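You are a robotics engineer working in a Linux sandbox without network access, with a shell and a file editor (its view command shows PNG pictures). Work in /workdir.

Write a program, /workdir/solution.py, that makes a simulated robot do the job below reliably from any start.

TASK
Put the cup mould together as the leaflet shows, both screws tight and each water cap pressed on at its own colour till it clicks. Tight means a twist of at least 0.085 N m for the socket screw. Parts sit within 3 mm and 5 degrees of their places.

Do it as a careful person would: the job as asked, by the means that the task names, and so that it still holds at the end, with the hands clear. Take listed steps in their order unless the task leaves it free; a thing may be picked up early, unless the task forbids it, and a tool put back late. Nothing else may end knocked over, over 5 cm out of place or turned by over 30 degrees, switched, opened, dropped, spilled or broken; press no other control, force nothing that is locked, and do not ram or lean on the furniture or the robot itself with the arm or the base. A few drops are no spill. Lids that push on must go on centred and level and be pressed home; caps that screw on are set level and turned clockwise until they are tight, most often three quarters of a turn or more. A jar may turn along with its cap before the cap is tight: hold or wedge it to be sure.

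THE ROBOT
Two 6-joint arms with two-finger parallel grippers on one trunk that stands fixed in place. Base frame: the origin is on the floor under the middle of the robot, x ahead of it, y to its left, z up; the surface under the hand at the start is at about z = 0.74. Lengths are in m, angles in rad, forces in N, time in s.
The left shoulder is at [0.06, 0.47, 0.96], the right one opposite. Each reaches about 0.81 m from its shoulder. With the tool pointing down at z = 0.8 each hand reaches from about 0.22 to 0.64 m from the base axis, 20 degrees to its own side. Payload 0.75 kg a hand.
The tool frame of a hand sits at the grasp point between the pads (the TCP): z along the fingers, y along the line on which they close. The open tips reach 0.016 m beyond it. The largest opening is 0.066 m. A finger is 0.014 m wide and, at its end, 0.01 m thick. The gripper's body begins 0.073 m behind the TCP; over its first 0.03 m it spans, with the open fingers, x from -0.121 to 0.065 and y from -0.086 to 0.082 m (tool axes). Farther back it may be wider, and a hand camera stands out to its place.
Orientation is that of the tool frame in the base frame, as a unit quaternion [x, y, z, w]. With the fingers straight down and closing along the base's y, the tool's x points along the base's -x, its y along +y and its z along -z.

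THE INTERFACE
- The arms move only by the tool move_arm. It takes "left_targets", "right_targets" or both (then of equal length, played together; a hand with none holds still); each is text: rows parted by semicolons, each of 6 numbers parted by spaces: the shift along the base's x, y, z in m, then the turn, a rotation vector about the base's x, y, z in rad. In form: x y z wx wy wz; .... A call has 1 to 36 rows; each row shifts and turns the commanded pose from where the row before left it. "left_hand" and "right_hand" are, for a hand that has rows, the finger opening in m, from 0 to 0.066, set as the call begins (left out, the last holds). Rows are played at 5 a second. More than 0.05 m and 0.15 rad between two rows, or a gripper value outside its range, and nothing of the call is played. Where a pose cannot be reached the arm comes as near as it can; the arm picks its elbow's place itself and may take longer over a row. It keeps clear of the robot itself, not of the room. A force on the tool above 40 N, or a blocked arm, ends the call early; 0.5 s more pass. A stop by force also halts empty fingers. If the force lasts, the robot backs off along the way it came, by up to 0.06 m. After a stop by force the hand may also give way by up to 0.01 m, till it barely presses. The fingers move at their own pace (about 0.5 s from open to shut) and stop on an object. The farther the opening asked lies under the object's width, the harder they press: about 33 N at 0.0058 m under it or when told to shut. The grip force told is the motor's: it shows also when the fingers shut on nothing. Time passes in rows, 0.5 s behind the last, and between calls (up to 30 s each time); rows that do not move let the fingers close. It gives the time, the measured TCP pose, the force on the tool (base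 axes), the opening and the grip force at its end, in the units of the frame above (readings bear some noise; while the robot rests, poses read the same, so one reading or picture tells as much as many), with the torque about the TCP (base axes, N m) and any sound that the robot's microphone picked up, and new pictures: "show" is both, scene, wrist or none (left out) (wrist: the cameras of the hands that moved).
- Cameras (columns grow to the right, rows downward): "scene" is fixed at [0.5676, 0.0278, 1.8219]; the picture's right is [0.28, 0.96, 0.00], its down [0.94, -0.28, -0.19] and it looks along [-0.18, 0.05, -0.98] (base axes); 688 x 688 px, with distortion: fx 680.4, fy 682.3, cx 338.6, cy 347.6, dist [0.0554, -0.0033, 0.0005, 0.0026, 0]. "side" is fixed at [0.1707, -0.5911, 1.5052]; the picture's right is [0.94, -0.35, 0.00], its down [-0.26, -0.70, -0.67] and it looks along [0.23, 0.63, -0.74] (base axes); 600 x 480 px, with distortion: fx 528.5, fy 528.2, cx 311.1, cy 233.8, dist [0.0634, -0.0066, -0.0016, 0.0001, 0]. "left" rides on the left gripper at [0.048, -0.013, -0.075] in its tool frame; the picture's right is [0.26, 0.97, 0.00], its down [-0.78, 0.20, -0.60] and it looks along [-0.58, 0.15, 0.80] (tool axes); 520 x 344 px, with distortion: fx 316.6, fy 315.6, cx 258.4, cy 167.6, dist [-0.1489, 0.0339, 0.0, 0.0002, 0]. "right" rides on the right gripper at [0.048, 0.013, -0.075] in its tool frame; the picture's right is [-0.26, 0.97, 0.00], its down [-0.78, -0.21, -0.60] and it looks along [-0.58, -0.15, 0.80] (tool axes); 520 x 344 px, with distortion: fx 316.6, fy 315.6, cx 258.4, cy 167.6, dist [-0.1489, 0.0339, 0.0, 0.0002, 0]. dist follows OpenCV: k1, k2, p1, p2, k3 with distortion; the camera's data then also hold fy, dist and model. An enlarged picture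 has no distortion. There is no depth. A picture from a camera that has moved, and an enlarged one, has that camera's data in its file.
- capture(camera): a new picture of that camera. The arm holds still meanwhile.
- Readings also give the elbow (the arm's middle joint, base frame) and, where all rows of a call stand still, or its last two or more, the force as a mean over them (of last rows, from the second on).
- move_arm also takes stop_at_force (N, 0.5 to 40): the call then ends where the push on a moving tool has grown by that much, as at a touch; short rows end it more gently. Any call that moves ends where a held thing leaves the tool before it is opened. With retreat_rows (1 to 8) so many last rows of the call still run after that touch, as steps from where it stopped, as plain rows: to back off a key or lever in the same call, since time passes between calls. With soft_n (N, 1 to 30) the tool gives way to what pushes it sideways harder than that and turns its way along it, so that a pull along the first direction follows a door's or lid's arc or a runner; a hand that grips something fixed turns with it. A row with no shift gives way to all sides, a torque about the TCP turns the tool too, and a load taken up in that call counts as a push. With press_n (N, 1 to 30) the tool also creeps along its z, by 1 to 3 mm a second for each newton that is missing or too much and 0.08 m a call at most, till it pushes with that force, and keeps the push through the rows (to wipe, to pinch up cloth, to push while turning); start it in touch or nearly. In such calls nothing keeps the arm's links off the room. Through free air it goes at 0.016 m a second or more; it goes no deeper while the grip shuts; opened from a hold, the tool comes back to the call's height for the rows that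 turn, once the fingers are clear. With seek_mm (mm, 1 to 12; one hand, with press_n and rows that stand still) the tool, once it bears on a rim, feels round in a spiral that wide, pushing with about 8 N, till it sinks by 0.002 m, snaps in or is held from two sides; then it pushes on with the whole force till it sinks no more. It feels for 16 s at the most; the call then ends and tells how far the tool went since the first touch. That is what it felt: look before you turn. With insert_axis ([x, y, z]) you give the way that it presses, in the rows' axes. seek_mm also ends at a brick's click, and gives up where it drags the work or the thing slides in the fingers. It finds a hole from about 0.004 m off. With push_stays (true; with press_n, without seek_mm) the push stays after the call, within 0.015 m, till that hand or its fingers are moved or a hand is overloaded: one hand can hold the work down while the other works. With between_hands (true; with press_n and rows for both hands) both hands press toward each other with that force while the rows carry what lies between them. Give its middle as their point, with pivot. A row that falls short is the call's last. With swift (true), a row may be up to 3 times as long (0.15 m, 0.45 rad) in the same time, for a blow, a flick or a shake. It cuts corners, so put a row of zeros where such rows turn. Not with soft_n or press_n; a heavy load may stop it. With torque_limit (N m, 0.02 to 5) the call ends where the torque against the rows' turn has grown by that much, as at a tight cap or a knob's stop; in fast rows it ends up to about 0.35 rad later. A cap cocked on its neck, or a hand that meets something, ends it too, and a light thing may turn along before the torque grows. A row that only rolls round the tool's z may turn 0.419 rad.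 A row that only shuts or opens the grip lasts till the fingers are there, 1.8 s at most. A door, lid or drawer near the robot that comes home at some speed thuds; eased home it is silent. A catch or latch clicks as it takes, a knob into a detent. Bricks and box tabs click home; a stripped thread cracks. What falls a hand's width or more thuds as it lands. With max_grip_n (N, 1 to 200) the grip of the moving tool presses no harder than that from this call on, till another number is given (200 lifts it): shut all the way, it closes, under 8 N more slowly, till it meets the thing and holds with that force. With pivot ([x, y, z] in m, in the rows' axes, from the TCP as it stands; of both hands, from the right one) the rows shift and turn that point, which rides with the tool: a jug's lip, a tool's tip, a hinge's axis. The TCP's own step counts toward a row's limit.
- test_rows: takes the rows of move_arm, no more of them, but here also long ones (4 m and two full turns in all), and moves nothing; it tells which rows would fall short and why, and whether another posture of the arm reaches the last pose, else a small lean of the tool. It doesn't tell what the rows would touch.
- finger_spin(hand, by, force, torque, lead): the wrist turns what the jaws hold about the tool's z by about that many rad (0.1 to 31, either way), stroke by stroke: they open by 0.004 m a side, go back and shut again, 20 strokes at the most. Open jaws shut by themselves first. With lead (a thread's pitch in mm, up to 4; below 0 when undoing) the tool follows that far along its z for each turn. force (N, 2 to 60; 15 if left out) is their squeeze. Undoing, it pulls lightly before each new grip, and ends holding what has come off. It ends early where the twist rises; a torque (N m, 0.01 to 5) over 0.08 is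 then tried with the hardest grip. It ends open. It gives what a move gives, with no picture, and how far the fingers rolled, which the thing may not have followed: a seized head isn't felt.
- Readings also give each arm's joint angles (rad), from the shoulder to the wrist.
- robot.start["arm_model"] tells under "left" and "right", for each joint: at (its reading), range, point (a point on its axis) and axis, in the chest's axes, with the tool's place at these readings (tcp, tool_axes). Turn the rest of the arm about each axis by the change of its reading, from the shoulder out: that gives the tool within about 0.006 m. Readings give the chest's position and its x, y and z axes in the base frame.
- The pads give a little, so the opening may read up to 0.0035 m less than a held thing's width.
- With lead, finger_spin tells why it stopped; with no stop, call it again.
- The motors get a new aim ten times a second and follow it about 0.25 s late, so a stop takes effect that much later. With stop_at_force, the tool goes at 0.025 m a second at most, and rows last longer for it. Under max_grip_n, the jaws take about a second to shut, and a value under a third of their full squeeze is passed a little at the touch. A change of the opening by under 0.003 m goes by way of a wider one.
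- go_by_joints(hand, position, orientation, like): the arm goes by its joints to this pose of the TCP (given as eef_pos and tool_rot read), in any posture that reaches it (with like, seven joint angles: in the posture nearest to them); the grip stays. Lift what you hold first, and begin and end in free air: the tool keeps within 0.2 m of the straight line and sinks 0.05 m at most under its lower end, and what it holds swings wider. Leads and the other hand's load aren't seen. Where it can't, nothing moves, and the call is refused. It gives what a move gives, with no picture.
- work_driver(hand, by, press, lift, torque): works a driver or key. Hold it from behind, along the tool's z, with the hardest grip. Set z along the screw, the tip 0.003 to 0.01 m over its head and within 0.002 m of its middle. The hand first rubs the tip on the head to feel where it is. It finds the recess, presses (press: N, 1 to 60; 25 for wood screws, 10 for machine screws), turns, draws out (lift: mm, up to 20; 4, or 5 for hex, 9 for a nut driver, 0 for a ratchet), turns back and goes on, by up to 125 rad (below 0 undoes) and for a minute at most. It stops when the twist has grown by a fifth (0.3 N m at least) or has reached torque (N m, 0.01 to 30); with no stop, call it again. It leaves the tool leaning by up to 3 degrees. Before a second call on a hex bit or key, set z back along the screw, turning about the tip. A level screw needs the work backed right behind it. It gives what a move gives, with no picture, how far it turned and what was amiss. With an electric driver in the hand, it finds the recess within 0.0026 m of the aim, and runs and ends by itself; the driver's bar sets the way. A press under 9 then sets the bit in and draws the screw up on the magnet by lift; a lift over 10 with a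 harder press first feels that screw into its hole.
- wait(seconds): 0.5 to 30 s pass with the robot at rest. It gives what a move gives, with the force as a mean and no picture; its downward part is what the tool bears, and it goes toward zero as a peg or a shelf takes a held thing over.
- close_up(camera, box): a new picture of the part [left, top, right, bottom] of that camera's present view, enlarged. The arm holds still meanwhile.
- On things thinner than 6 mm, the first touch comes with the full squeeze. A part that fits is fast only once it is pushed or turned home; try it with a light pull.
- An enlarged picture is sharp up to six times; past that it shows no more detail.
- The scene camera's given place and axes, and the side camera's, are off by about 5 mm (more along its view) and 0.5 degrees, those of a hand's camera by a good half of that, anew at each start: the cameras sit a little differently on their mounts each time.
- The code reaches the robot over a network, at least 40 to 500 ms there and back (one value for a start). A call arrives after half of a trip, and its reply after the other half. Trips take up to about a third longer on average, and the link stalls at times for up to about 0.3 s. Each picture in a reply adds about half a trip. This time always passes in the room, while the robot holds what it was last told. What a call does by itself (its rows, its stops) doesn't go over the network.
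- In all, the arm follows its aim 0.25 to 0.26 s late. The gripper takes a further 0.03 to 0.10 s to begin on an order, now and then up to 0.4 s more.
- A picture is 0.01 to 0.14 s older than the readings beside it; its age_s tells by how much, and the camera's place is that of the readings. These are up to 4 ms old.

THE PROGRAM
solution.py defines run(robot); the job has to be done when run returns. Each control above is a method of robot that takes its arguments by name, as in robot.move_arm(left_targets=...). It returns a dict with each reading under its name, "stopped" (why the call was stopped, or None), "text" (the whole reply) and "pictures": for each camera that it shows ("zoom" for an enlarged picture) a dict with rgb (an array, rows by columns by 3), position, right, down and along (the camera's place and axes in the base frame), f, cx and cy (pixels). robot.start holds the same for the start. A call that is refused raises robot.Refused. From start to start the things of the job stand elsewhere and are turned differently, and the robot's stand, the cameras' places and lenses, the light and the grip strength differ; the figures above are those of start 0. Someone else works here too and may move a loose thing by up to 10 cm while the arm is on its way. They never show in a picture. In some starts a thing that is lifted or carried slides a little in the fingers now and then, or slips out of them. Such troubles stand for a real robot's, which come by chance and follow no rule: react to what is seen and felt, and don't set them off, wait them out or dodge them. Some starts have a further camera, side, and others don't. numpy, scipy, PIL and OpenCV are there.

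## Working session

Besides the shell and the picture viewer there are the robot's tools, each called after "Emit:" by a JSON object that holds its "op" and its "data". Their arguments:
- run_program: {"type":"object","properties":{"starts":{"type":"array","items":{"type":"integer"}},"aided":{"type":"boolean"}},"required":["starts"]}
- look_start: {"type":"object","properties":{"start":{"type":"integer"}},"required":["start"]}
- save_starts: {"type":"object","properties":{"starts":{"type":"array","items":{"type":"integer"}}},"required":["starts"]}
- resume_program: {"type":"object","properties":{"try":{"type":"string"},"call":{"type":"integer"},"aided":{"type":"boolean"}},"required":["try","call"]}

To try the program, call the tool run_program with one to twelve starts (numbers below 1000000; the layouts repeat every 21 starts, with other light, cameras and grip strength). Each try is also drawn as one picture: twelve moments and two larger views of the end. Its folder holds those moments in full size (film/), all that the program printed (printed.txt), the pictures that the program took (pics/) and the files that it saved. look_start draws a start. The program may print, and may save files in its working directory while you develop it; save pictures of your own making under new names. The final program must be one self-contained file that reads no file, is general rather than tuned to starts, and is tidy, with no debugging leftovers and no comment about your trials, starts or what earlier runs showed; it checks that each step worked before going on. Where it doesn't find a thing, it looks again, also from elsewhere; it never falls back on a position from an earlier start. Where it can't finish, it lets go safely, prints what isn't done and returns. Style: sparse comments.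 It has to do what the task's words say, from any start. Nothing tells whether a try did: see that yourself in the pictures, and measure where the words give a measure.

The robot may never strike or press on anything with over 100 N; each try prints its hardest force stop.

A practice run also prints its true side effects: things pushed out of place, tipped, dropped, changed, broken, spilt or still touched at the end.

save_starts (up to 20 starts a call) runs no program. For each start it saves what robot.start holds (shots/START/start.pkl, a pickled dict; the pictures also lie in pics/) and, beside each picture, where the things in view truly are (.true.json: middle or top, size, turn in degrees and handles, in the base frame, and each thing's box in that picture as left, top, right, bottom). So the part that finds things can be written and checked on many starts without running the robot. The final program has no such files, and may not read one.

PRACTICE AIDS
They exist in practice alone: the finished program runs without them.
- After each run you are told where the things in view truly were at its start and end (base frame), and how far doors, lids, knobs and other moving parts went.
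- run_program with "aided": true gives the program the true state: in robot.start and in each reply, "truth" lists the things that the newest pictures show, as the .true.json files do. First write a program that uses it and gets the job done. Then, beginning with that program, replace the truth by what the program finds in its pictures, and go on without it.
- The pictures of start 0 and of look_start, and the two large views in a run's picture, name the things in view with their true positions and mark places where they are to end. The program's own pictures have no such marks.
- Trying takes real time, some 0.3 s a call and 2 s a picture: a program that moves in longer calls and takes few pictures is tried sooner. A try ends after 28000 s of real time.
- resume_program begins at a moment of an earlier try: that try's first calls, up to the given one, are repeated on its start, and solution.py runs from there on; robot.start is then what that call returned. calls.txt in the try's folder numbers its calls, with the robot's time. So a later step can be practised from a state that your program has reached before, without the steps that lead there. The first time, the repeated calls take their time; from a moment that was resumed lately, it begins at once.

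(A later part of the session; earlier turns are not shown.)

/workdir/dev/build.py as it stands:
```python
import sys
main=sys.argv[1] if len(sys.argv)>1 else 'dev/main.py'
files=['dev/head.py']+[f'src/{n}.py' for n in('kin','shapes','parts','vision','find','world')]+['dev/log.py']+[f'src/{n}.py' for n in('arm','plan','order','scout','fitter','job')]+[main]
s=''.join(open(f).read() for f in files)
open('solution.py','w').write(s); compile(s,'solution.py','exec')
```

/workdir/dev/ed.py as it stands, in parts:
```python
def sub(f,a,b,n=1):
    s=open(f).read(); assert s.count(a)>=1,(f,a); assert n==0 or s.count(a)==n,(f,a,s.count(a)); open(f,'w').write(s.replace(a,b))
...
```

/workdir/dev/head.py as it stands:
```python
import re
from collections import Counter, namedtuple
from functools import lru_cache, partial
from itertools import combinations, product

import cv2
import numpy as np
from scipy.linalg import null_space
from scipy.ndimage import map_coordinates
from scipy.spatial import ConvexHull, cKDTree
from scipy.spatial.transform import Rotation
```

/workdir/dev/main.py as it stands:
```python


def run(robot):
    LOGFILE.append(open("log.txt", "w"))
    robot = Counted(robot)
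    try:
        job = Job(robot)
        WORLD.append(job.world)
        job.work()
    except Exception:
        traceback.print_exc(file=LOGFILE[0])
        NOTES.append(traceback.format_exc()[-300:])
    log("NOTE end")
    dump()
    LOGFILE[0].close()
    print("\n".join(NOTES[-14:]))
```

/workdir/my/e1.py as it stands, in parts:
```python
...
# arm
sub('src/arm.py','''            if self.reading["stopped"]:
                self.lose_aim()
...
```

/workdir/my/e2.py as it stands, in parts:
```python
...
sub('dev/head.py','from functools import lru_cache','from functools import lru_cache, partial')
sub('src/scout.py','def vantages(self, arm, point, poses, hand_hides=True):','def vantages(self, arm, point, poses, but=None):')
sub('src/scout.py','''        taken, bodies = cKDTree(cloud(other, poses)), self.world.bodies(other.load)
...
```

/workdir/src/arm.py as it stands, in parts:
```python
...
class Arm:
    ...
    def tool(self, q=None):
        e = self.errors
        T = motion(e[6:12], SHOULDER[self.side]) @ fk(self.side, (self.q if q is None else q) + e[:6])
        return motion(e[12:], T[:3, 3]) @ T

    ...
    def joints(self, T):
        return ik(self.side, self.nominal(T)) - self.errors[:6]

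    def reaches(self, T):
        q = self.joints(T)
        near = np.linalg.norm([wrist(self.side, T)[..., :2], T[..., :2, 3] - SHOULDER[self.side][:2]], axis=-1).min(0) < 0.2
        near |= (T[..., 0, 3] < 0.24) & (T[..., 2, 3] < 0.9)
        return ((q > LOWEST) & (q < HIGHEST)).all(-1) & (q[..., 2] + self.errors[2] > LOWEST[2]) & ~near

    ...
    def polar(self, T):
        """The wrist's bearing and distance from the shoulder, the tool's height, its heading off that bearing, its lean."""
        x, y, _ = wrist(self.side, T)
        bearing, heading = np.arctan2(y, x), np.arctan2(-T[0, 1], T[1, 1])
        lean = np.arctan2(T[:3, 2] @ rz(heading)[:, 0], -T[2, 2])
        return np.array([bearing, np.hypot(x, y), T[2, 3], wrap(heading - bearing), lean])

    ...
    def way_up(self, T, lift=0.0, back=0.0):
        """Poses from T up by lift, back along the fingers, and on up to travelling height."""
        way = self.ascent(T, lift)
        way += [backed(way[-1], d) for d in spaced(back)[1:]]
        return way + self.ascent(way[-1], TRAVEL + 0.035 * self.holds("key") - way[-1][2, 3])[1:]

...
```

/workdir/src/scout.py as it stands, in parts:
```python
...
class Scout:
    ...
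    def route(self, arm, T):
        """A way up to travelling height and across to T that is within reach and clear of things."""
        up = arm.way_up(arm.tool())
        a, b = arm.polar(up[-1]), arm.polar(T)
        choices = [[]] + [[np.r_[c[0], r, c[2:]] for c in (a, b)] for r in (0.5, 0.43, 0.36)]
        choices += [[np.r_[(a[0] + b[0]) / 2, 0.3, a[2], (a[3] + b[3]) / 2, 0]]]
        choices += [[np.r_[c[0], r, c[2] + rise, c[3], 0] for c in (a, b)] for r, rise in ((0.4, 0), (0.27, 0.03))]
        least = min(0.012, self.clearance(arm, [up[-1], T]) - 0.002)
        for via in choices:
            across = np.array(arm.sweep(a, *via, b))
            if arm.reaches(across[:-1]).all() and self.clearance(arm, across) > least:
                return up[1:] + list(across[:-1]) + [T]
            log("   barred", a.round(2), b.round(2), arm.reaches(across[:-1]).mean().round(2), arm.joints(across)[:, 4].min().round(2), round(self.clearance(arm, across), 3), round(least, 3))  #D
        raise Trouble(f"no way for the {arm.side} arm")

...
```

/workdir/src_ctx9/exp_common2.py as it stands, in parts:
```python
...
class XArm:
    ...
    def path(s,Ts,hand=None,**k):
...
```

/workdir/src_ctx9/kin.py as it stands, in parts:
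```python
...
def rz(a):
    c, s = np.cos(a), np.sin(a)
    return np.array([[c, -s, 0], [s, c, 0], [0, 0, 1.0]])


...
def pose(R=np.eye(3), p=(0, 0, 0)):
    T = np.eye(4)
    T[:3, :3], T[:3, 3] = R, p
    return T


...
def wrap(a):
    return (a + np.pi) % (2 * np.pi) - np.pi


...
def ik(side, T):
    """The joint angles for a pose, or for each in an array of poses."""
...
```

```bash
cd /workdir && export OMP_NUM_THREADS=1 OPENBLAS_NUM_THREADS=1 && cat dev/ed.py && python3 - <<'E'
import sys; sys.path.insert(0,'dev')
from ed import *
sub('src/arm.py','''        return np.array([bearing, np.hypot(x, y), T[2, 3], wrap(heading - bearing), lean])''','''        roll = ik(self.side, T)[5]
        return np.array([bearing, np.hypot(x, y), T[2, 3], wrap(heading - bearing + roll) - roll, lean])''')
sub('src/scout.py','if arm.reaches(across[:-1]).all() and self.clearance','if arm.reaches(across[1:-1]).all() and self.clearance')
E
for i in 0 2 3 10 14; do timeout 500 python3 dev/mock2.py $i | tail -14 | cut -c1-160; done
```

```text
def sub(f,a,b,n=1):
    s=open(f).read(); assert s.count(a)>=1,(f,a); assert n==0 or s.count(a)==n,(f,a,s.count(a)); open(f,'w').write(s.replace(a,b))
def between(f,a,b,new):
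    s=open(f).read(); assert s.count(a)==1,(f,a,s.count(a)); i=s.index(a); j=s.index(b,i+1) if b else len(s); open(f,'w').write(s[:i]+new+s[j:])
[170 p54 426s 18r 18c] NOTE stands screw 0
[193 p57 467s 19r 20c] NOTE dropped pillar [0.547 0.03  0.744]
[217 p68 524s 25r 25c] NOTE examined pillar 0.6 [0.547 0.03  0.746] [0.87 0.5  0.  ]
[217 p68 524s 26r 26c] NOTE no way pillar
[228 p71 549s 27r 27c] NOTE dropped blue cap [0.276 0.046 0.74 ]
[252 p82 615s 33r 32c] NOTE examined blue cap 0.6 [0.2757 0.0471 0.7509] [-0.26  0.97  0.  ]
[273 p88 660s 34r 34c] NOTE stands blue cap 0
[286 p91 691s 36r 35c] NOTE dropped core [ 0.568 -0.422  0.74 ]
[316 p102 782s 41r 40c] NOTE examined core 0.6 [ 0.568 -0.422  0.755] [-0.71  0.71  0.  ]
[356 p114 857s 44r 42c] NOTE stands core 0
[367 p117 884s 45r 43c] NOTE dropped bush [ 0.378 -0.296  0.74 ]
[398 p128 982s 49r 47c] NOTE examined bush 0.6 [ 0.3808 -0.2932  0.752 ] [-0.71 -0.71  0.  ]
[421 p134 1041s 51r 49c] NOTE stands bush 0
[421, 1040.9, 1797886461.6930623, 134]
[154 p48 374s 15r 15c] NOTE no way pillar
[168 p51 408s 16r 16c] NOTE dropped bush [ 0.417 -0.226  0.74 ]
[199 p62 504s 19r 20c] NOTE examined bush 0.6 [ 0.4188 -0.2291  0.7505] [-0.45  0.78  0.44]
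[222 p68 558s 21r 21c] NOTE stands bush 0
[234 p71 586s 21r 22c] NOTE dropped screw [ 0.549 -0.11   0.74 ]
[264 p82 683s 25r 25c] NOTE examined screw 0.6 [ 0.5483 -0.1127  0.7443] [0.26 0.96 0.11]
[303 p94 751s 27r 27c] NOTE stands screw 0
[314 p97 774s 28r 28c] NOTE dropped insert [ 0.361 -0.214  0.74 ]
[344 p108 871s 31r 31c] NOTE examined insert 0.6 [ 0.3588 -0.2103  0.759 ] [-0.5   0.87  0.  ]
[366 p114 921s 32r 33c] NOTE stands insert 0
[377 p117 943s 34r 34c] NOTE dropped red cap [0.39 0.03 0.74]
[404 p128 1025s 38r 38c] NOTE examined red cap 0.6 [0.3903 0.0289 0.7509] [ 0.26 -0.97  0.  ]
[404 p128 1025s 38r 39c] NOTE no way red cap
[404, 1024.7999999999988, 1797886513.1203685, 128]
[122 p43 314s 10r 11c] NOTE stands bush 0
[133 p46 339s 11r 12c] NOTE dropped screw [ 0.545 -0.223  0.74 ]
[163 p57 437s 15r 15c] NOTE examined screw 0.6 [ 0.545  -0.2258  0.7443] [0.   0.99 0.11]
[202 p69 506s 16r 17c] NOTE stands screw 0
[214 p72 536s 17r 17c] NOTE dropped core [ 0.305 -0.527  0.74 ]
[246 p83 647s 19r 19c] NOTE examined core 0.6 [ 0.305 -0.527  0.755] [0.5  0.87 0.  ]
[267 p89 696s 20r 20c] NOTE stands core 0
[279 p92 722s 20r 21c] NOTE dropped red cap [ 0.384 -0.154  0.74 ]
[307 p103 803s 24r 24c] NOTE examined red cap 0.6 [ 0.3843 -0.1551  0.7509] [ 0.26 -0.97  0.  ]
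[358 p115 898s 25r 25c] NOTE stands red cap 0
[371 p118 930s 26r 26c] NOTE dropped insert [ 0.53  -0.337  0.74 ]
[400 p129 1022s 29r 29c] NOTE examined insert 0.6 [ 0.5277 -0.3393  0.759 ] [-0.52 -0.52 -0.67]
[441 p141 1101s 30r 31c] NOTE stands insert 0
[441, 1100.8000000000009, 1797886551.9733667, 141]
[142 p49 349s 11r 11c] NOTE stands blue cap 0
[153 p52 374s 12r 12c] NOTE dropped insert [0.335 0.003 0.74 ]
[177 p63 435s 15r 15c] NOTE examined insert 0.6 [0.3342 0.0061 0.759 ] [-0.19  0.72 -0.67]
[218 p75 513s 16r 17c] NOTE stands insert 0
[232 p78 549s 17r 17c] NOTE dropped screw [ 0.581 -0.176  0.74 ]
[262 p89 644s 20r 20c] NOTE examined screw 0.6 [ 0.5824 -0.1784  0.7443] [-0.5   0.86  0.11]
[262 p89 644s 21r 21c] NOTE no way screw
[284 p92 683s 22r 23c] NOTE dropped pillar [0.597 0.08  0.744]
[308 p103 740s 26r 26c] NOTE examined pillar 0.6 [0.597 0.08  0.746] [0.87 0.5  0.  ]
[308 p103 740s 27r 27c] NOTE no way pillar
[319 p106 764s 27r 27c] NOTE dropped core [ 0.304 -0.146  0.74 ]
[343 p117 822s 30r 31c] NOTE examined core 0.6 [ 0.304 -0.146  0.755] [-0.5  -0.87  0.  ]
[397 p129 938s 33r 33c] NOTE stands core 0
[397, 937.5999999999998, 1797886582.7340832, 129]Traceback (most recent call last):
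  File "/workdir/dev/mock2.py", line 80, in <module>
    drop(job,kind); stand_up(job,kind)
    ~~~~^^^^^^^^^^
  File "<string>", line 17, in drop
  File "/workdir/dev/mock2.py", line 30, in take
    def take(s,thing,plan): s.robot.robot.w=plan.hold.width; otake(s,thing,plan)
                                                             ~~~~~^^^^^^^^^^^^^^
  File "<string>", line 248, in take
  File "<string>", line 60, in travel
  File "<string>", line 65, in park
  File "<string>", line 54, in route
Trouble: no way for the right arm
```

```bash
cd /workdir && export OMP_NUM_THREADS=1 OPENBLAS_NUM_THREADS=1 && timeout 500 python3 dev/mock2.py 0 2>&1| tail -3 | cut -c1-160; grep -v TEXT my/mock.txt | grep -n -m1 -B22 "barred.*-3.12\|barred.* 3.1" | cut -c1-250; grep barred my/mock.txt | tail -7
```

```text
  File "<string>", line 65, in park
  File "<string>", line 54, in route
Trouble: no way for the right arm
45-[152 p49 376s 11r 11c] NOTE examined core 0.6 [ 0.505 -0.291  0.755] [-0.71 -0.71  0.  ]
46-[152 p49 376s 11r 11c] direct 13.2 13.2
47-[152 p49 376s 11r 12c] core right 46.0 [(np.float64(0.7), np.float64(0.0), 0.044, 0.055, 0.025, 0.0), (np.float64(1.1), np.float64(2.09), 0.044, 0.055, 0.025, 0.0)] [ 0.5241 -0.2719  0.755 ] [0.32 0.08 0.74] False
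48-[155 p50 390s 11r 12c]    seen core 0.8 [0. 0. 0.]
49-[157 p51 392s 11r 12c]    seen core 0.8 [0. 0. 0.]
50-[160 p51 396s 11r 12c]    at grasp 2 [ -0.9  -0.2   0.3 -19.7  -1.8 -15.3]
51-[161 p51 397s 11r 12c]    gripped 0.028999999999999998 0.1 [ -0.9  -0.2   0.3 -19.7  -1.8 -15.3]
52-[162 p51 402s 11r 12c]    lifted 0.028999999999999998 [-0.2, -0.5, -0.5]
53-[163 p52 402s 11r 12c]    in hand 0.9 [-0.  0. -0.] [ 0.  0. -0.]
54-[166 p53 415s 12r 12c]    in hand 0.9 [-0.  0.  0.] [-0. -0. -0.]
55-[168 p53 418s 12r 12c]    lowered [ 0.   -0.   -0.31 -0.01 -0.01 -0.16] [-0.2, -0.5, -0.5]
56-[169 p54 418s 12r 12c]    in hand 0.9 [-0.  0.  0.] [-0.  0.  0.]
57-[169 p54 418s 12r 12c]    standing [ 0.   -0.   -0.31 -0.01 -0.01 -0.16]
58-[173 p55 422s 12r 12c]    seen core 0.8 [0. 0. 0.]
59-[174 p55 426s 12r 12c] NOTE stands core 0
60-[176 p56 433s 12r 13c]    seen insert 0.8 [0. 0. 0.]
61-[178 p57 435s 12r 13c]    seen insert 0.8 [0. 0. 0.]
62-[180 p57 438s 13r 13c]    at grasp 1 [-0.1 -0.  -0.   0.8 -2.5 -0. ]
63-[181 p57 439s 13r 13c]    gripped 0.017 0.1 [-0.1 -0.  -0.   0.8 -2.5 -0. ]
64-[182 p57 443s 13r 13c]    lifted 0.017 [-0.2, -0.5, -0.5]
65-[183 p58 443s 13r 13c]    in hand 0.9 [0. 0. 0.] [ 0. -0. -0.]
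66-[185 p58 451s 13r 13c] NOTE dropped insert [ 0.394 -0.19   0.74 ]
67:[187 p58 455s 13r 13c]    barred [0.88 0.48 0.93 3.16 0.3 ] [-0.92  0.26  0.98  0.    0.  ] 0.95 1.18 0.05 0.012
[191 p58 459s 15r 15c]    barred [0.88 0.48 0.93 3.16 0.3 ] [-0.92  0.26  0.98  0.    0.  ] 0.95 1.18 0.05 0.012
[191 p58 459s 15r 15c]    barred [0.88 0.48 0.93 3.16 0.3 ] [-0.92  0.26  0.98  0.    0.  ] 0.94 1.28 0.05 0.012
[191 p58 459s 15r 15c]    barred [0.88 0.48 0.93 3.16 0.3 ] [-0.92  0.26  0.98  0.    0.  ] 0.91 1.28 0.05 0.012
[191 p58 459s 15r 15c]    barred [0.88 0.48 0.93 3.16 0.3 ] [-0.92  0.26  0.98  0.    0.  ] 0.87 1.2 0.05 0.012
[191 p58 459s 15r 15c]    barred [0.88 0.48 0.93 3.16 0.3 ] [-0.92  0.26  0.98  0.    0.  ] 0.95 1.09 0.05 0.012
[191 p58 459s 15r 15c]    barred [0.88 0.48 0.93 3.16 0.3 ] [-0.92  0.26  0.98  0.    0.  ] 0.91 1.18 0.05 0.012
[191 p58 459s 15r 15c]    barred [0.88 0.48 0.93 3.16 0.3 ] [-0.92  0.26  0.98  0.    0.  ] 0.84 1.19 0.05 0.012
```

```bash
cd /workdir && export OMP_NUM_THREADS=1 OPENBLAS_NUM_THREADS=1 && python3 - <<'E'
import sys; sys.path.insert(0,'dev')
from ed import *
sub('src/scout.py','''        up = arm.way_up(arm.tool())
        a, b''','''        up = arm.way_up(arm.tool())
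        roll = arm.joints(up[-1])[5]
        up += [up[-1] @ pose(rz(-np.sign(roll) * turn)) for turn in np.arange(0.12, abs(roll) - 2.5, 0.12)]
        a, b''')
sub('src/scout.py','arm.reaches(across[1:-1])','arm.reaches(across[:-1])')
E
for i in 0; do timeout 500 python3 dev/mock2.py $i 2>&1| tail -24 | cut -c1-160; done; cat dev/T; timeout 400 python3 dev/mock.py 7 | tail -5
```

```text
[39 p13 108s 2r 3c] NOTE dropped screw [0.55  0.013 0.74 ]
[62 p23 160s 7r 8c] NOTE examined screw 0.6 [0.5486 0.0154 0.7443] [ 0.5  -0.86  0.11]
[110 p35 245s 10r 10c] NOTE stands screw 0
[122 p38 279s 11r 11c] NOTE dropped core [ 0.505 -0.291  0.74 ]
[153 p49 378s 15r 15c] NOTE examined core 0.6 [ 0.505 -0.291  0.755] [-0.71 -0.71  0.  ]
[175 p55 428s 16r 17c] NOTE stands core 0
[186 p58 453s 17r 18c] NOTE dropped insert [ 0.394 -0.19   0.74 ]
[217 p69 551s 22r 22c] NOTE examined insert 0.6 [ 0.3972 -0.19    0.759 ] [ 0.74  0.   -0.67]
[258 p81 637s 24r 24c] NOTE stands insert 0
[272 p84 671s 24r 25c] NOTE dropped bush [0.436 0.209 0.74 ]
[297 p95 734s 28r 28c] NOTE examined bush 0.6 [0.4395 0.209  0.7505] [-0.9   0.    0.44]
[318 p101 779s 28r 29c] NOTE stands bush 0
[329 p104 799s 29r 30c] NOTE dropped pillar [0.597 0.13  0.744]
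[352 p115 854s 33r 33c] NOTE examined pillar 0.6 [0.597  0.1301 0.746 ] [-0.26  0.97  0.  ]
[352 p115 854s 33r 34c] NOTE no way pillar
[363 p118 878s 34r 34c] NOTE dropped blue cap [0.295 0.174 0.74 ]
[395 p129 974s 38r 38c] NOTE examined blue cap 0.6 [0.2962 0.174  0.7509] [1. 0. 0.]
[417 p135 1022s 39r 39c] NOTE stands blue cap 0
[428 p138 1045s 39r 40c] NOTE dropped screw [0.5197 0.24   0.74  ]
[452 p149 1104s 44r 44c] NOTE examined screw 0.6 [0.5473 0.0123 0.7443] [0.96 0.26 0.11]
[495 p161 1197s 46r 47c] NOTE stands screw 0
[495, 1197.400000000001, 1797886647.4935567, 161]
#!/usr/bin/env python3
import sys,subprocess,resource,time
t=time.time(); subprocess.run(sys.argv[1:]); print(resource.getrusage(resource.RUSAGE_CHILDREN).ru_maxrss//1024,'MB',round(time.time()-t),'s')
[599 p161 1167s 41r 41c] NOTE twist 0.3 -312.0
[624 p170 1226s 43r 43c] NOTE pecks key screw 1
[635 p170 1247s 43r 43c] NOTE twist 0.3 48.0
[656 p179 1295s 44r 44c] NOTE pecks key holder 1
[779, 1513.7000000000041, 1797886694.5809455, 214]
```

```bash
cd /workdir && python3 dev/build.py dev/x_drop.py && rm -rf src_ctx10 && cp -r src src_ctx10 && df -h /workdir | tail -1 && free -m
```

```text
/dev/vda        252G  2.7G   79G   4% /
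               total        used        free      shared  buff/cache   available
Mem:            3987         346        3585          13         276        3640
Swap:              0           0           0
```

Emit:
{"op": "run_program", "data": {"starts": [0,2,3,10,14,7,8,11,15], "aided": true}}

```text
start 0: the program ran to its end; ended at 801 s after 316 calls; force stops 0; side effects: none; picture: runs/022_start0/film.png
truly, at the start (base frame, m): blue stripper plate middle [0.368, 0.351, 0.745], turned -122.0 degrees; thick cavity plate middle [0.489, 0.409, 0.754], turned 83.0 degrees; black runner plate middle [0.637, 0.32, 0.747], turned -10.0 degrees; guide pillar middle [0.597, 0.13, 0.779], turned -90.0 degrees; copper core middle [0.644, -0.021, 0.767], turned -69.0 degrees; brass stripper ring middle [0.417, -0.334, 0.745], turned -136.0 degrees; steel cavity insert middle [0.394, -0.19, 0.76], turned -135.0 degrees; guide pillar middle [0.597, 0.085, 0.779], turned -90.0 degrees; copper core middle [0.505, -0.291, 0.767], turned -154.0 degrees; brass stripper ring middle [0.35, -0.086, 0.745], turned -11.0 degrees; steel cavity insert middle [0.285, 0.012, 0.76], turned -11.0 degrees; sprue bush middle [0.436, 0.209, 0.753], turned 20.0 degrees; wide locating ring middle [0.363, 0.005, 0.746], turned 148.0 degrees; socket screw middle [0.578, 0.049, 0.752], turned -61.0 degrees; socket screw middle [0.55, 0.013, 0.752], turned -140.0 degrees; blue water cap middle [0.295, 0.174, 0.753], turned 72.0 degrees
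truly, at the end (base frame, m): blue stripper plate middle [0.368, 0.351, 0.745], turned -122.0 degrees; thick cavity plate middle [0.489, 0.409, 0.754], turned 83.0 degrees; black runner plate middle [0.637, 0.32, 0.747], turned -10.0 degrees; guide pillar middle [0.597, 0.131, 0.779], turned -56.0 degrees; copper core middle [0.644, -0.021, 0.767], turned -69.0 degrees; brass stripper ring middle [0.417, -0.334, 0.745], turned -136.0 degrees; steel cavity insert middle [0.388, -0.104, 0.76], turned 158.0 degrees; guide pillar middle [0.597, 0.085, 0.779], turned -90.0 degrees; copper core middle [0.298, 0.105, 0.767], turned 97.0 degrees; brass stripper ring middle [0.35, -0.086, 0.745], turned -11.0 degrees; steel cavity insert middle [0.285, 0.012, 0.76], turned -11.0 degrees; sprue bush middle [0.439, 0.252, 0.753], turned -60.0 degrees; wide locating ring middle [0.363, 0.005, 0.746], turned 148.0 degrees; socket screw middle [0.537, 0.052, 0.744], turned -174.0 degrees; socket screw middle [0.57, 0.005, 0.744], turned 166.0 degrees; blue water cap middle [0.356, 0.185, 0.753], turned 73.0 degrees
[241 p84 610s 507r 111c] NOTE dropped pillar [0.6046 0.1361 0.744 ]
[254 p91 641s 535r 120c] NOTE examined pillar 0.64 [0.6072 0.1375 0.779 ] [0. 0. 1.]
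[254 p91 641s 535r 120c] NOTE stands pillar 0
[256 p92 650s 539r 121c] TROUBLE the blue cap is not where it was
[272 p99 696s 575r 130c] NOTE examined blue cap 0.63 [0.3635 0.1915 0.7535] [0. 0. 1.]
[272 p99 696s 575r 130c] NOTE stands blue cap 0
[294 p102 748s 597r 131c] NOTE dropped screw [0.586  0.0552 0.74  ]
[316 p116 800s 648r 147c] NOTE examined screw 0.44 [0.5463 0.059  0.7443] [0.06 0.99 0.11]
[316 p116 800s 649r 147c] NOTE no way screw
[316 p116 800s 649r 147c] NOTE end 254

start 2: the program ran to its end; ended at 1528 s after 539 calls; force stops 0; side effects: none; picture: runs/022_start2/film.png
truly, at the start (base frame, m): blue stripper plate middle [0.28, 0.188, 0.745], turned -126.0 degrees; thick cavity plate middle [0.395, 0.244, 0.754], turned -90.0 degrees; black runner plate middle [0.523, 0.18, 0.747], turned 91.0 degrees; guide pillar middle [0.547, 0.03, 0.779], turned -90.0 degrees; copper core middle [0.568, -0.422, 0.767], turned -38.0 degrees; brass stripper ring middle [0.305, -0.435, 0.745], turned 146.0 degrees; steel cavity insert middle [0.299, -0.175, 0.76], turned 26.0 degrees; guide pillar middle [0.547, -0.015, 0.779], turned -90.0 degrees; copper core middle [0.486, -0.08, 0.767], turned -149.0 degrees; brass stripper ring middle [0.611, -0.106, 0.745], turned 89.0 degrees; steel cavity insert middle [0.291, -0.35, 0.76], turned 79.0 degrees; sprue bush middle [0.378, -0.296, 0.753], turned -166.0 degrees; wide locating ring middle [0.476, -0.477, 0.746], turned -97.0 degrees; socket screw middle [0.441, -0.24, 0.752], turned -78.0 degrees; socket screw middle [0.499, -0.283, 0.752], turned -34.0 degrees; blue water cap middle [0.276, 0.046, 0.753], turned 91.0 degrees
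truly, at the end (base frame, m): blue stripper plate middle [0.28, 0.188, 0.745], turned -126.0 degrees; thick cavity plate middle [0.395, 0.244, 0.754], turned -90.0 degrees; black runner plate middle [0.523, 0.18, 0.747], turned 91.0 degrees; guide pillar middle [0.54, 0.045, 0.79], turned -103.0 degrees; copper core middle [0.294, 0.057, 0.767], turned -168.0 degrees; brass stripper ring middle [0.305, -0.435, 0.745], turned 146.0 degrees; steel cavity insert middle [0.299, -0.175, 0.76], turned 26.0 degrees; guide pillar middle [0.547, -0.015, 0.779], turned -90.0 degrees; copper core middle [0.486, -0.08, 0.767], turned -149.0 degrees; brass stripper ring middle [0.611, -0.106, 0.745], turned 89.0 degrees; steel cavity insert middle [0.241, -0.054, 0.76], turned -81.0 degrees; sprue bush middle [0.398, -0.495, 0.753], turned 180.0 degrees; wide locating ring middle [0.476, -0.477, 0.746], turned -97.0 degrees; socket screw middle [0.31, -0.01, 0.744], turned -9.0 degrees; socket screw middle [0.499, -0.283, 0.752], turned -34.0 degrees; blue water cap middle [0.231, 0.037, 0.753], turned 43.0 degrees
[414 p169 1193s 942r 244c] NOTE examined insert 0.51 [ 0.2486 -0.0491  0.76  ] [0. 0. 1.]
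[424 p175 1220s 960r 249c] NOTE examined blue cap 0.43 [0.2822 0.0318 0.7509] [-0.06 -1.    0.  ]
[449 p181 1283s 994r 252c] NOTE stands blue cap 1
[461 p184 1311s 1006r 253c] NOTE dropped core [ 0.5752 -0.4176  0.74  ]
[482 p198 1361s 1049r 270c] NOTE examined core 0.53 [ 0.5739 -0.4466  0.755 ] [-0.06 -1.    0.  ]
[504 p204 1416s 1081r 272c] NOTE stands core 0
[514 p207 1439s 1090r 273c] TROUBLE the right arm was stopped: stopped in row 9 (right hand): the held thing left the tool; the commanded 
[539 p221 1527s 1178r 311c] NOTE examined bush 0.54 [ 0.4048 -0.4907  0.7527] [-0. -0. -1.]
[539 p221 1527s 1178r 311c] NOTE no way bush
[539 p221 1527s 1178r 311c] NOTE end 263

start 3: the program ran to its end; ended at 948 s after 338 calls; force stops 0; side effects: mould screw is still touched; picture: runs/022_start3/film.png
truly, at the start (base frame, m): blue stripper plate middle [0.336, 0.367, 0.745], turned -65.0 degrees; thick cavity plate middle [0.575, 0.197, 0.754], turned 167.0 degrees; black runner plate middle [0.523, 0.352, 0.747], turned 48.0 degrees; guide pillar middle [0.597, 0.08, 0.779], turned -90.0 degrees; copper core middle [0.306, -0.347, 0.767], turned -80.0 degrees; brass stripper ring middle [0.505, -0.186, 0.745], turned -132.0 degrees; steel cavity insert middle [0.361, -0.214, 0.76], turned 115.0 degrees; guide pillar middle [0.597, 0.035, 0.779], turned -90.0 degrees; copper core middle [0.324, -0.276, 0.767], turned -4.0 degrees; brass stripper ring middle [0.642, -0.221, 0.745], turned 104.0 degrees; steel cavity insert middle [0.408, -0.356, 0.76], turned -63.0 degrees; sprue bush middle [0.417, -0.226, 0.753], turned 24.0 degrees; wide locating ring middle [0.35, -0.039, 0.746], turned -118.0 degrees; socket screw middle [0.553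, -0.001, 0.752], turned -144.0 degrees; socket screw middle [0.549, -0.11, 0.752], turned -122.0 degrees; blue water cap middle [0.311, 0.147, 0.753], turned -133.0 degrees
truly, at the end (base frame, m): blue stripper plate middle [0.336, 0.367, 0.745], turned -65.0 degrees; thick cavity plate middle [0.575, 0.197, 0.754], turned 167.0 degrees; black runner plate middle [0.523, 0.352, 0.747], turned 48.0 degrees; guide pillar middle [0.594, 0.092, 0.792], turned -100.0 degrees; copper core middle [0.306, -0.347, 0.767], turned -80.0 degrees; brass stripper ring middle [0.505, -0.186, 0.745], turned -132.0 degrees; steel cavity insert middle [0.361, -0.214, 0.76], turned 115.0 degrees; guide pillar middle [0.597, 0.035, 0.779], turned -90.0 degrees; copper core middle [0.302, -0.188, 0.767], turned -6.0 degrees; brass stripper ring middle [0.642, -0.221, 0.745], turned 104.0 degrees; steel cavity insert middle [0.408, -0.356, 0.76], turned -63.0 degrees; sprue bush middle [0.42, -0.188, 0.753], turned -16.0 degrees; wide locating ring middle [0.35, -0.039, 0.746], turned -118.0 degrees; socket screw middle [0.553, -0.001, 0.752], turned -144.0 degrees; socket screw middle [0.295, 0.047, 0.769], turned 96.0 degrees; blue water cap middle [0.311, 0.147, 0.753], turned -133.0 degrees
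[207 p103 614s 584r 157c] NOTE no way bush
[222 p106 662s 605r 158c] NOTE dropped screw [ 0.5522 -0.1147  0.74  ]
[248 p123 725s 667r 180c] NOTE examined screw 0.54 [ 0.5423 -0.131   0.7443] [-0.12 -0.99  0.11]
[265 p125 763s 682r 181c] TROUBLE the fingers missed the screw
[291 p142 830s 746r 202c] NOTE examined screw 0.46 [ 0.5436 -0.1304  0.7443] [-0.14 -0.98  0.11]
[328 p152 921s 798r 206c] TROUBLE the right arm was stopped: out of reach
[332 p153 930s 804r 206c] TROUBLE the right arm was stopped: out of reach
[334 p153 938s 808r 207c] TROUBLE the right arm was stopped: out of reach
ing, **options)
    ~~~~~~~~~^^^^^^^^^^^^^^^^^^^^^^^^^^^^^^^^^^^^^^^^^^^^^^^^^^^^^^^^^^^^^^^^^^^^^^
  File "solution.py", line 1246, in play
    raise Trouble(f"the {self.side} arm was stopped: {self.reading['stopped'] or 'out of reach'}")
<run_path>.Trouble: the right arm was stopped: out of reach

[338 p154 948s 815r 207c] NOTE end 289

start 10: the program ran to its end; ended at 1360 s after 506 calls; force stops 1, the hardest at 40 N; side effects: mould cap red on the floor; picture: runs/022_start10/film.png
truly, at the start (base frame, m): blue stripper plate middle [0.362, 0.208, 0.745], turned -67.0 degrees; thick cavity plate middle [0.49, 0.147, 0.754], turned -98.0 degrees; black runner plate middle [0.609, 0.163, 0.747], turned 103.0 degrees; guide pillar middle [0.597, -0.02, 0.779], turned -90.0 degrees; copper core middle [0.646, -0.386, 0.767], turned 70.0 degrees; brass stripper ring middle [0.656, -0.231, 0.745], turned 48.0 degrees; steel cavity insert middle [0.53, -0.337, 0.76], turned -35.0 degrees; guide pillar middle [0.597, -0.065, 0.779], turned -90.0 degrees; copper core middle [0.305, -0.527, 0.767], turned 166.0 degrees; brass stripper ring middle [0.313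, -0.183, 0.745], turned 91.0 degrees; steel cavity insert middle [0.455, -0.345, 0.76], turned -56.0 degrees; sprue bush middle [0.492, -0.426, 0.753], turned 62.0 degrees; wide locating ring middle [0.297, -0.021, 0.746], turned -59.0 degrees; socket screw middle [0.554, -0.047, 0.752], turned -94.0 degrees; socket screw middle [0.545, -0.223, 0.752], turned 172.0 degrees; blue water cap middle [0.481, 0.03, 0.753], turned -98.0 degrees
truly, at the end (base frame, m): blue stripper plate middle [0.362, 0.208, 0.745], turned -67.0 degrees; thick cavity plate middle [0.49, 0.147, 0.754], turned -98.0 degrees; black runner plate middle [0.609, 0.163, 0.747], turned 103.0 degrees; guide pillar middle [0.597, -0.02, 0.779], turned -90.0 degrees; copper core middle [0.646, -0.386, 0.767], turned 70.0 degrees; brass stripper ring middle [0.656, -0.231, 0.745], turned 48.0 degrees; steel cavity insert middle [0.53, -0.337, 0.76], turned -35.0 degrees; guide pillar middle [0.595, -0.078, 0.791], turned -102.0 degrees; copper core middle [0.308, -0.5, 0.755], turned 179.0 degrees; brass stripper ring middle [0.313, -0.183, 0.745], turned 91.0 degrees; steel cavity insert middle [0.332, 0.048, 0.76], turned -34.0 degrees; sprue bush middle [0.492, -0.462, 0.753], turned -58.0 degrees; wide locating ring middle [0.297, -0.021, 0.746], turned -59.0 degrees; socket screw middle [0.554, -0.047, 0.752], turned -94.0 degrees; socket screw middle [0.289, 0.087, 0.752], turned -62.0 degrees; blue water cap middle [0.481, 0.03, 0.753], turned -98.0 degrees
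[312 p139 829s 699r 167c] NOTE examined core 0.28 [ 0.2954 -0.51    0.755 ] [-0. -1.  0.]
[339 p151 908s 769r 191c] TROUBLE not found
[351 p154 936s 785r 192c] NOTE dropped red cap [ 0.3738 -0.1639  0.74  ]
[367 p161 983s 813r 201c] NOTE examined red cap 0.45 [ 0.3677 -0.2616  0.7509] [0.06 1.   0.  ]
[386 p163 1027s 832r 202c] TROUBLE the right arm was stopped: stopped in row 2 (right hand): the force on the tool passed its limit at 40
[453 p194 1226s 972r 250c] TROUBLE not found
[465 p197 1254s 986r 252c] NOTE dropped insert [ 0.4431 -0.3536  0.74  ]
[480 p204 1298s 1015r 263c] NOTE examined insert 0.49 [ 0.4424 -0.3076  0.759 ] [0.14 0.99 0.  ]
[506 p210 1360s 1044r 265c] NOTE stands insert 0
[506 p210 1360s 1044r 265c] NOTE end 288

start 14: the program ran to its end; ended at 903 s after 311 calls; force stops 0; side effects: none; picture: runs/022_start14/film.png
truly, at the start (base frame, m): blue stripper plate middle [0.331, 0.271, 0.745], turned -115.0 degrees; thick cavity plate middle [0.47, 0.207, 0.754], turned 73.0 degrees; black runner plate middle [0.634, 0.289, 0.747], turned 171.0 degrees; guide pillar middle [0.597, 0.08, 0.779], turned -90.0 degrees; copper core middle [0.304, -0.146, 0.767], turned 79.0 degrees; brass stripper ring middle [0.355, -0.209, 0.745], turned -141.0 degrees; steel cavity insert middle [0.671, -0.196, 0.76], turned -39.0 degrees; guide pillar middle [0.597, 0.035, 0.779], turned -90.0 degrees; copper core middle [0.675, -0.068, 0.767], turned 55.0 degrees; brass stripper ring middle [0.536, -0.406, 0.745], turned 40.0 degrees; steel cavity insert middle [0.335, 0.003, 0.76], turned -65.0 degrees; sprue bush middle [0.321, -0.085, 0.753], turned 168.0 degrees; wide locating ring middle [0.448, -0.3, 0.746], turned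 65.0 degrees; socket screw middle [0.581, -0.176, 0.752], turned 150.0 degrees; socket screw middle [0.656, -0.136, 0.752], turned 67.0 degrees; blue water cap middle [0.338, 0.083, 0.753], turned -110.0 degrees
truly, at the end (base frame, m): blue stripper plate middle [0.331, 0.271, 0.745], turned -115.0 degrees; thick cavity plate middle [0.47, 0.207, 0.754], turned 73.0 degrees; black runner plate middle [0.634, 0.289, 0.747], turned 171.0 degrees; guide pillar middle [0.713, 0.237, 0.746], turned 68.0 degrees; copper core middle [0.307, -0.115, 0.767], turned 72.0 degrees; brass stripper ring middle [0.355, -0.209, 0.745], turned -141.0 degrees; steel cavity insert middle [0.671, -0.196, 0.76], turned -39.0 degrees; guide pillar middle [0.597, 0.035, 0.779], turned -90.0 degrees; copper core middle [0.675, -0.068, 0.767], turned 55.0 degrees; brass stripper ring middle [0.536, -0.406, 0.745], turned 40.0 degrees; steel cavity insert middle [0.329, 0.088, 0.76], turned 129.0 degrees; sprue bush middle [0.323, -0.03, 0.753], turned 116.0 degrees; wide locating ring middle [0.448, -0.3, 0.746], turned 65.0 degrees; socket screw middle [0.58, -0.175, 0.752], turned 164.0 degrees; socket screw middle [0.656, -0.136, 0.752], turned 67.0 degrees; blue water cap middle [0.606, 0.182, 0.753], turned 156.0 degrees
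[205 p80 624s 521r 114c] NOTE dropped screw [ 0.5772 -0.1769  0.74  ]
[218 p87 657s 547r 121c] NOTE examined screw 0.65 [ 0.5769 -0.176   0.752 ] [0. 0. 1.]
[218 p87 657s 547r 121c] NOTE stands screw 0
[233 p90 699s 567r 123c] NOTE dropped pillar [0.5923 0.0784 0.744 ]
[256 p106 752s 614r 138c] NOTE examined pillar 0.36 [0.7109 0.2356 0.746 ] [-0.93  0.37  0.  ]
[256 p106 752s 615r 139c] NOTE no way pillar
[272 p109 791s 633r 140c] NOTE dropped core [ 0.3006 -0.1483  0.74  ]
[283 p114 824s 659r 146c] TROUBLE the left arm was stopped: out of reach
[311 p120 903s 699r 149c] NOTE stands core 1
[311 p120 903s 699r 149c] NOTE end 279

start 7: the program ran to its end; ended at 2525 s after 1204 calls; force stops 0; side effects: none; picture: runs/022_start7/film.png
truly, at the start (base frame, m): blue stripper plate middle [0.312, 0.375, 0.745], turned -60.0 degrees; thick cavity plate middle [0.445, 0.293, 0.754], turned -89.0 degrees; black runner plate middle [0.578, 0.314, 0.747], turned -123.0 degrees; guide pillar middle [0.547, 0.08, 0.779], turned -90.0 degrees; copper core middle [0.361, -0.2, 0.767], turned 19.0 degrees; brass stripper ring middle [0.439, -0.19, 0.745], turned 107.0 degrees; steel cavity insert middle [0.487, -0.017, 0.76], turned -28.0 degrees; guide pillar middle [0.547, 0.035, 0.779], turned -90.0 degrees; copper core middle [0.547, -0.164, 0.767], turned -42.0 degrees; brass stripper ring middle [0.354, -0.313, 0.745], turned -166.0 degrees; steel cavity insert middle [0.597, -0.31, 0.76], turned 24.0 degrees; sprue bush middle [0.419, -0.32, 0.753], turned 161.0 degrees; wide locating ring middle [0.253, -0.083, 0.746], turned -116.0 degrees; socket screw middle [0.564, -0.105, 0.76], turned -104.0 degrees; socket screw middle [0.497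, -0.207, 0.752], turned 126.0 degrees; blue water cap middle [0.342, 0.131, 0.753], turned 154.0 degrees
truly, at the end (base frame, m): blue stripper plate middle [0.41, -0.019, 0.777], turned 90.0 degrees; thick cavity plate middle [0.41, -0.02, 0.796], turned -91.0 degrees; black runner plate middle [0.41, -0.02, 0.817], turned 90.0 degrees; guide pillar middle [0.41, 0.052, 0.787], turned -102.0 degrees; copper core middle [0.41, -0.05, 0.779], turned 34.0 degrees; brass stripper ring middle [0.41, 0.01, 0.777], turned 128.0 degrees; steel cavity insert middle [0.41, 0.01, 0.802], turned -5.0 degrees; guide pillar middle [0.41, -0.092, 0.787], turned -124.0 degrees; copper core middle [0.41, 0.011, 0.779], turned -56.0 degrees; brass stripper ring middle [0.41, -0.049, 0.777], turned -151.0 degrees; steel cavity insert middle [0.409, -0.049, 0.802], turned 76.0 degrees; sprue bush middle [0.411, -0.02, 0.823], turned -171.0 degrees; wide locating ring middle [0.411, -0.02, 0.83], turned -95.0 degrees; socket screw middle [0.393, 0.038, 0.818], turned -62.0 degrees; socket screw middle [0.426, -0.077, 0.818], turned 105.0 degrees; blue water cap middle [0.374, 0.092, 0.766], turned 153.0 degrees
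[792 p187 1596s 1430r 127c] NOTE seated 1527.0
[895 p200 1837s 1628r 135c] NOTE seated 1497.0
[952 p216 1968s 1739r 151c] NOTE pecks key screw 2
[960 p216 1987s 1761r 151c] NOTE twist 0.3 36.0
[992 p225 2074s 1839r 162c] NOTE pecks key screw 1
[994 p225 2082s 1846r 162c] NOTE twist 0.28 -348.0
[1023 p234 2151s 1902r 171c] NOTE pecks key holder 1
[1078 p247 2271s 1977r 179c] TROUBLE the left arm was stopped: out of reach
[1092 p254 2305s 2004r 190c] NOTE examined collar 0.37 [ 0.2568 -0.0989  0.746 ] [0. 0. 1.]
[1204 p282 2525s 2183r 206c] NOTE end 268

start 8: the program ran to its end; ended at 3023 s after 1507 calls; force stops 0; side effects: none; picture: runs/022_start8/film.png
truly, at the start (base frame, m): blue stripper plate middle [0.384, 0.284, 0.745], turned -115.0 degrees; thick cavity plate middle [0.51, 0.32, 0.754], turned -90.0 degrees; black runner plate middle [0.594, 0.254, 0.747], turned -95.0 degrees; guide pillar middle [0.647, 0.13, 0.779], turned -90.0 degrees; copper core middle [0.509, -0.136, 0.767], turned 97.0 degrees; brass stripper ring middle [0.591, 0.047, 0.745], turned 128.0 degrees; steel cavity insert middle [0.418, -0.083, 0.76], turned -14.0 degrees; guide pillar middle [0.647, 0.085, 0.779], turned -90.0 degrees; copper core middle [0.406, -0.219, 0.767], turned -159.0 degrees; brass stripper ring middle [0.339, 0.084, 0.745], turned -157.0 degrees; steel cavity insert middle [0.495, -0.32, 0.76], turned 143.0 degrees; sprue bush middle [0.666, 0.241, 0.753], turned -93.0 degrees; wide locating ring middle [0.404, -0.315, 0.746], turned 41.0 degrees; socket screw middle [0.6, -0.063, 0.752], turned 96.0 degrees; socket screw middle [0.581, -0.003, 0.752], turned 94.0 degrees; blue water cap middle [0.405, 0.139, 0.753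], turned 119.0 degrees
truly, at the end (base frame, m): blue stripper plate middle [0.51, 0.03, 0.777], turned -90.0 degrees; thick cavity plate middle [0.51, 0.031, 0.796], turned -91.0 degrees; black runner plate middle [0.51, 0.031, 0.817], turned -91.0 degrees; guide pillar middle [0.511, 0.103, 0.787], turned -79.0 degrees; copper core middle [0.51, 0.06, 0.779], turned 71.0 degrees; brass stripper ring middle [0.51, 0.0, 0.777], turned 104.0 degrees; steel cavity insert middle [0.511, 0.061, 0.802], turned 2.0 degrees; guide pillar middle [0.509, -0.041, 0.787], turned -125.0 degrees; copper core middle [0.51, 0.0, 0.779], turned 167.0 degrees; brass stripper ring middle [0.51, 0.06, 0.777], turned -164.0 degrees; steel cavity insert middle [0.51, 0.001, 0.802], turned 146.0 degrees; sprue bush middle [0.51, 0.03, 0.823], turned -119.0 degrees; wide locating ring middle [0.51, 0.03, 0.83], turned 1.0 degrees; socket screw middle [0.526, -0.026, 0.818], turned 76.0 degrees; socket screw middle [0.494, 0.088, 0.818], turned 51.0 degrees; blue water cap middle [0.474, 0.142, 0.766], turned 112.0 degrees
[675 p184 1315s 1098r 133c] NOTE pecks screw runner 2
[800 p202 1590s 1394r 142c] NOTE seated 1554.0
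[953 p221 1906s 1645r 153c] NOTE seated 1494.0
[1043 p245 2098s 1786r 176c] NOTE pecks key screw 3
[1048 p245 2111s 1803r 176c] NOTE twist 0.27 24.0
[1144 p270 2316s 1979r 203c] NOTE pecks key screw 5
[1147 p270 2324s 1989r 203c] NOTE twist 0.32 376.0
[1208 p287 2444s 2074r 213c] NOTE pecks key holder 2
[1422 p343 2850s 2688r 247c] TROUBLE the red cap does not go home
[1507 p365 3023s 2800r 260c] NOTE end 272

start 11: the program ran to its end; ended at 2370 s after 940 calls; force stops 0; side effects: none; picture: runs/022_start11/film.png
truly, at the start (base frame, m): blue stripper plate middle [0.35, 0.359, 0.745], turned 159.0 degrees; thick cavity plate middle [0.601, 0.268, 0.754], turned 13.0 degrees; black runner plate middle [0.586, 0.426, 0.747], turned -132.0 degrees; guide pillar middle [0.597, 0.18, 0.779], turned -90.0 degrees; copper core middle [0.546, 0.073, 0.767], turned 59.0 degrees; brass stripper ring middle [0.476, -0.248, 0.745], turned 65.0 degrees; steel cavity insert middle [0.363, -0.186, 0.76], turned 58.0 degrees; guide pillar middle [0.597, 0.135, 0.779], turned -90.0 degrees; copper core middle [0.482, -0.186, 0.767], turned -11.0 degrees; brass stripper ring middle [0.441, -0.324, 0.745], turned 104.0 degrees; steel cavity insert middle [0.325, 0.062, 0.76], turned -17.0 degrees; sprue bush middle [0.39, 0.219, 0.753], turned -120.0 degrees; wide locating ring middle [0.476, -0.118, 0.746], turned -55.0 degrees; socket screw middle [0.63, -0.108, 0.752], turned -74.0 degrees; socket screw middle [0.55, -0.008, 0.752], turned -48.0 degrees; blue water cap middle [0.327, 0.263, 0.753], turned -84.0 degrees
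truly, at the end (base frame, m): blue stripper plate middle [0.473, 0.363, 0.754], turned -173.0 degrees; thick cavity plate middle [0.601, 0.268, 0.754], turned 13.0 degrees; black runner plate middle [0.586, 0.426, 0.747], turned -132.0 degrees; guide pillar middle [0.46, 0.008, 0.787], turned -120.0 degrees; copper core middle [0.46, 0.11, 0.779], turned 54.0 degrees; brass stripper ring middle [0.46, 0.05, 0.777], turned 129.0 degrees; steel cavity insert middle [0.363, -0.186, 0.76], turned 58.0 degrees; guide pillar middle [0.46, 0.152, 0.787], turned -97.0 degrees; copper core middle [0.46, 0.05, 0.779], turned -20.0 degrees; brass stripper ring middle [0.46, 0.11, 0.777], turned 75.0 degrees; steel cavity insert middle [0.325, 0.062, 0.76], turned -17.0 degrees; sprue bush middle [0.39, 0.219, 0.753], turned -120.0 degrees; wide locating ring middle [0.476, -0.118, 0.746], turned -55.0 degrees; socket screw middle [0.63, -0.108, 0.752], turned -74.0 degrees; socket screw middle [0.55, -0.008, 0.752], turned -48.0 degrees; blue water cap middle [0.327, 0.263, 0.753], turned -84.0 degrees
[448 p157 1034s 810r 145c] TROUBLE the stripper is not in sight
[517 p193 1210s 931r 182c] TROUBLE the stripper is not in sight
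[586 p229 1388s 1055r 221c] TROUBLE the stripper is not in sight
[656 p265 1572s 1190r 264c] TROUBLE the stripper is not in sight
[726 p301 1768s 1337r 318c] TROUBLE the stripper is not in sight
[796 p337 1966s 1489r 376c] TROUBLE the stripper is not in sight
[866 p373 2161s 1639r 430c] TROUBLE the stripper is not in sight
[936 p409 2354s 1783r 482c] TROUBLE the stripper is not in sight
[936 p409 2354s 1783r 482c] NOTE gave up: the stripper is not in sight
[940 p409 2370s 1788r 482c] NOTE end 310

start 15: the program ran to its end; ended at 4107 s after 1259 calls; force stops 0; side effects: none; picture: runs/022_start15/film.png
truly, at the start (base frame, m): blue stripper plate middle [0.32, 0.274, 0.745], turned 70.0 degrees; thick cavity plate middle [0.441, 0.26, 0.754], turned -84.0 degrees; black runner plate middle [0.671, 0.319, 0.747], turned -110.0 degrees; guide pillar middle [0.597, 0.08, 0.779], turned -90.0 degrees; copper core middle [0.439, -0.281, 0.767], turned -91.0 degrees; brass stripper ring middle [0.391, -0.196, 0.745], turned -110.0 degrees; steel cavity insert middle [0.301, -0.283, 0.76], turned -81.0 degrees; guide pillar middle [0.597, 0.035, 0.779], turned -90.0 degrees; copper core middle [0.48, -0.338, 0.767], turned -138.0 degrees; brass stripper ring middle [0.294, -0.143, 0.745], turned 23.0 degrees; steel cavity insert middle [0.521, -0.209, 0.76], turned 58.0 degrees; sprue bush middle [0.63, -0.15, 0.753], turned 38.0 degrees; wide locating ring middle [0.341, -0.061, 0.746], turned -177.0 degrees; socket screw middle [0.576, -0.096, 0.752], turned 151.0 degrees; socket screw middle [0.537, -0.104, 0.752], turned 115.0 degrees; blue water cap middle [0.411, 0.126, 0.753], turned -98.0 degrees
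truly, at the end (base frame, m): blue stripper plate middle [0.46, -0.02, 0.777], turned 90.0 degrees; thick cavity plate middle [0.459, -0.02, 0.796], turned -90.0 degrees; black runner plate middle [0.458, -0.02, 0.817], turned 90.0 degrees; guide pillar middle [0.459, 0.052, 0.787], turned -79.0 degrees; copper core middle [0.46, -0.05, 0.779], turned -76.0 degrees; brass stripper ring middle [0.46, -0.05, 0.777], turned -103.0 degrees; steel cavity insert middle [0.459, -0.05, 0.802], turned -103.0 degrees; guide pillar middle [0.46, -0.092, 0.787], turned -123.0 degrees; copper core middle [0.46, 0.01, 0.779], turned -123.0 degrees; brass stripper ring middle [0.46, 0.01, 0.777], turned 43.0 degrees; steel cavity insert middle [0.459, 0.01, 0.802], turned 68.0 degrees; sprue bush middle [0.63, -0.15, 0.753], turned 38.0 degrees; wide locating ring middle [0.341, -0.061, 0.746], turned -177.0 degrees; socket screw middle [0.576, -0.102, 0.744], turned 158.0 degrees; socket screw middle [0.442, 0.037, 0.822], turned 96.0 degrees; blue water cap middle [0.411, 0.126, 0.753], turned -98.0 degrees
[1067 p414 3281s 2653r 874c] NOTE examined screw 0.16 [ 0.4665 -0.0963  0.8283] [-0.66  0.74  0.11]
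[1096 p427 3410s 2762r 938c] TROUBLE the screw is not in sight
[1130 p445 3547s 2863r 981c] NOTE examined screw 0.19 [ 0.4903 -0.1072  0.764 ] [-0.  0. -1.]
[1143 p453 3593s 2899r 999c] NOTE examined screw 0.18 [ 0.4579 -0.0903  0.8283] [ 0.44 -0.89  0.11]
[1179 p470 3750s 3019r 1061c] NOTE examined screw 0.22 [0.4431 0.0445 0.8283] [ 0.26 -0.96  0.11]
[1185 p473 3776s 3042r 1075c] TROUBLE the screw is not in sight
[1221 p492 3926s 3152r 1127c] NOTE examined screw 0.24 [ 0.5053 -0.1342  0.7563] [ 0.14 -0.98  0.11]
[1256 p507 4090s 3285r 1202c] TROUBLE the screw is not in sight
[1256 p507 4090s 3285r 1202c] NOTE gave up: the screw is not in sight
[1259 p507 4107s 3290r 1202c] NOTE end 268
```

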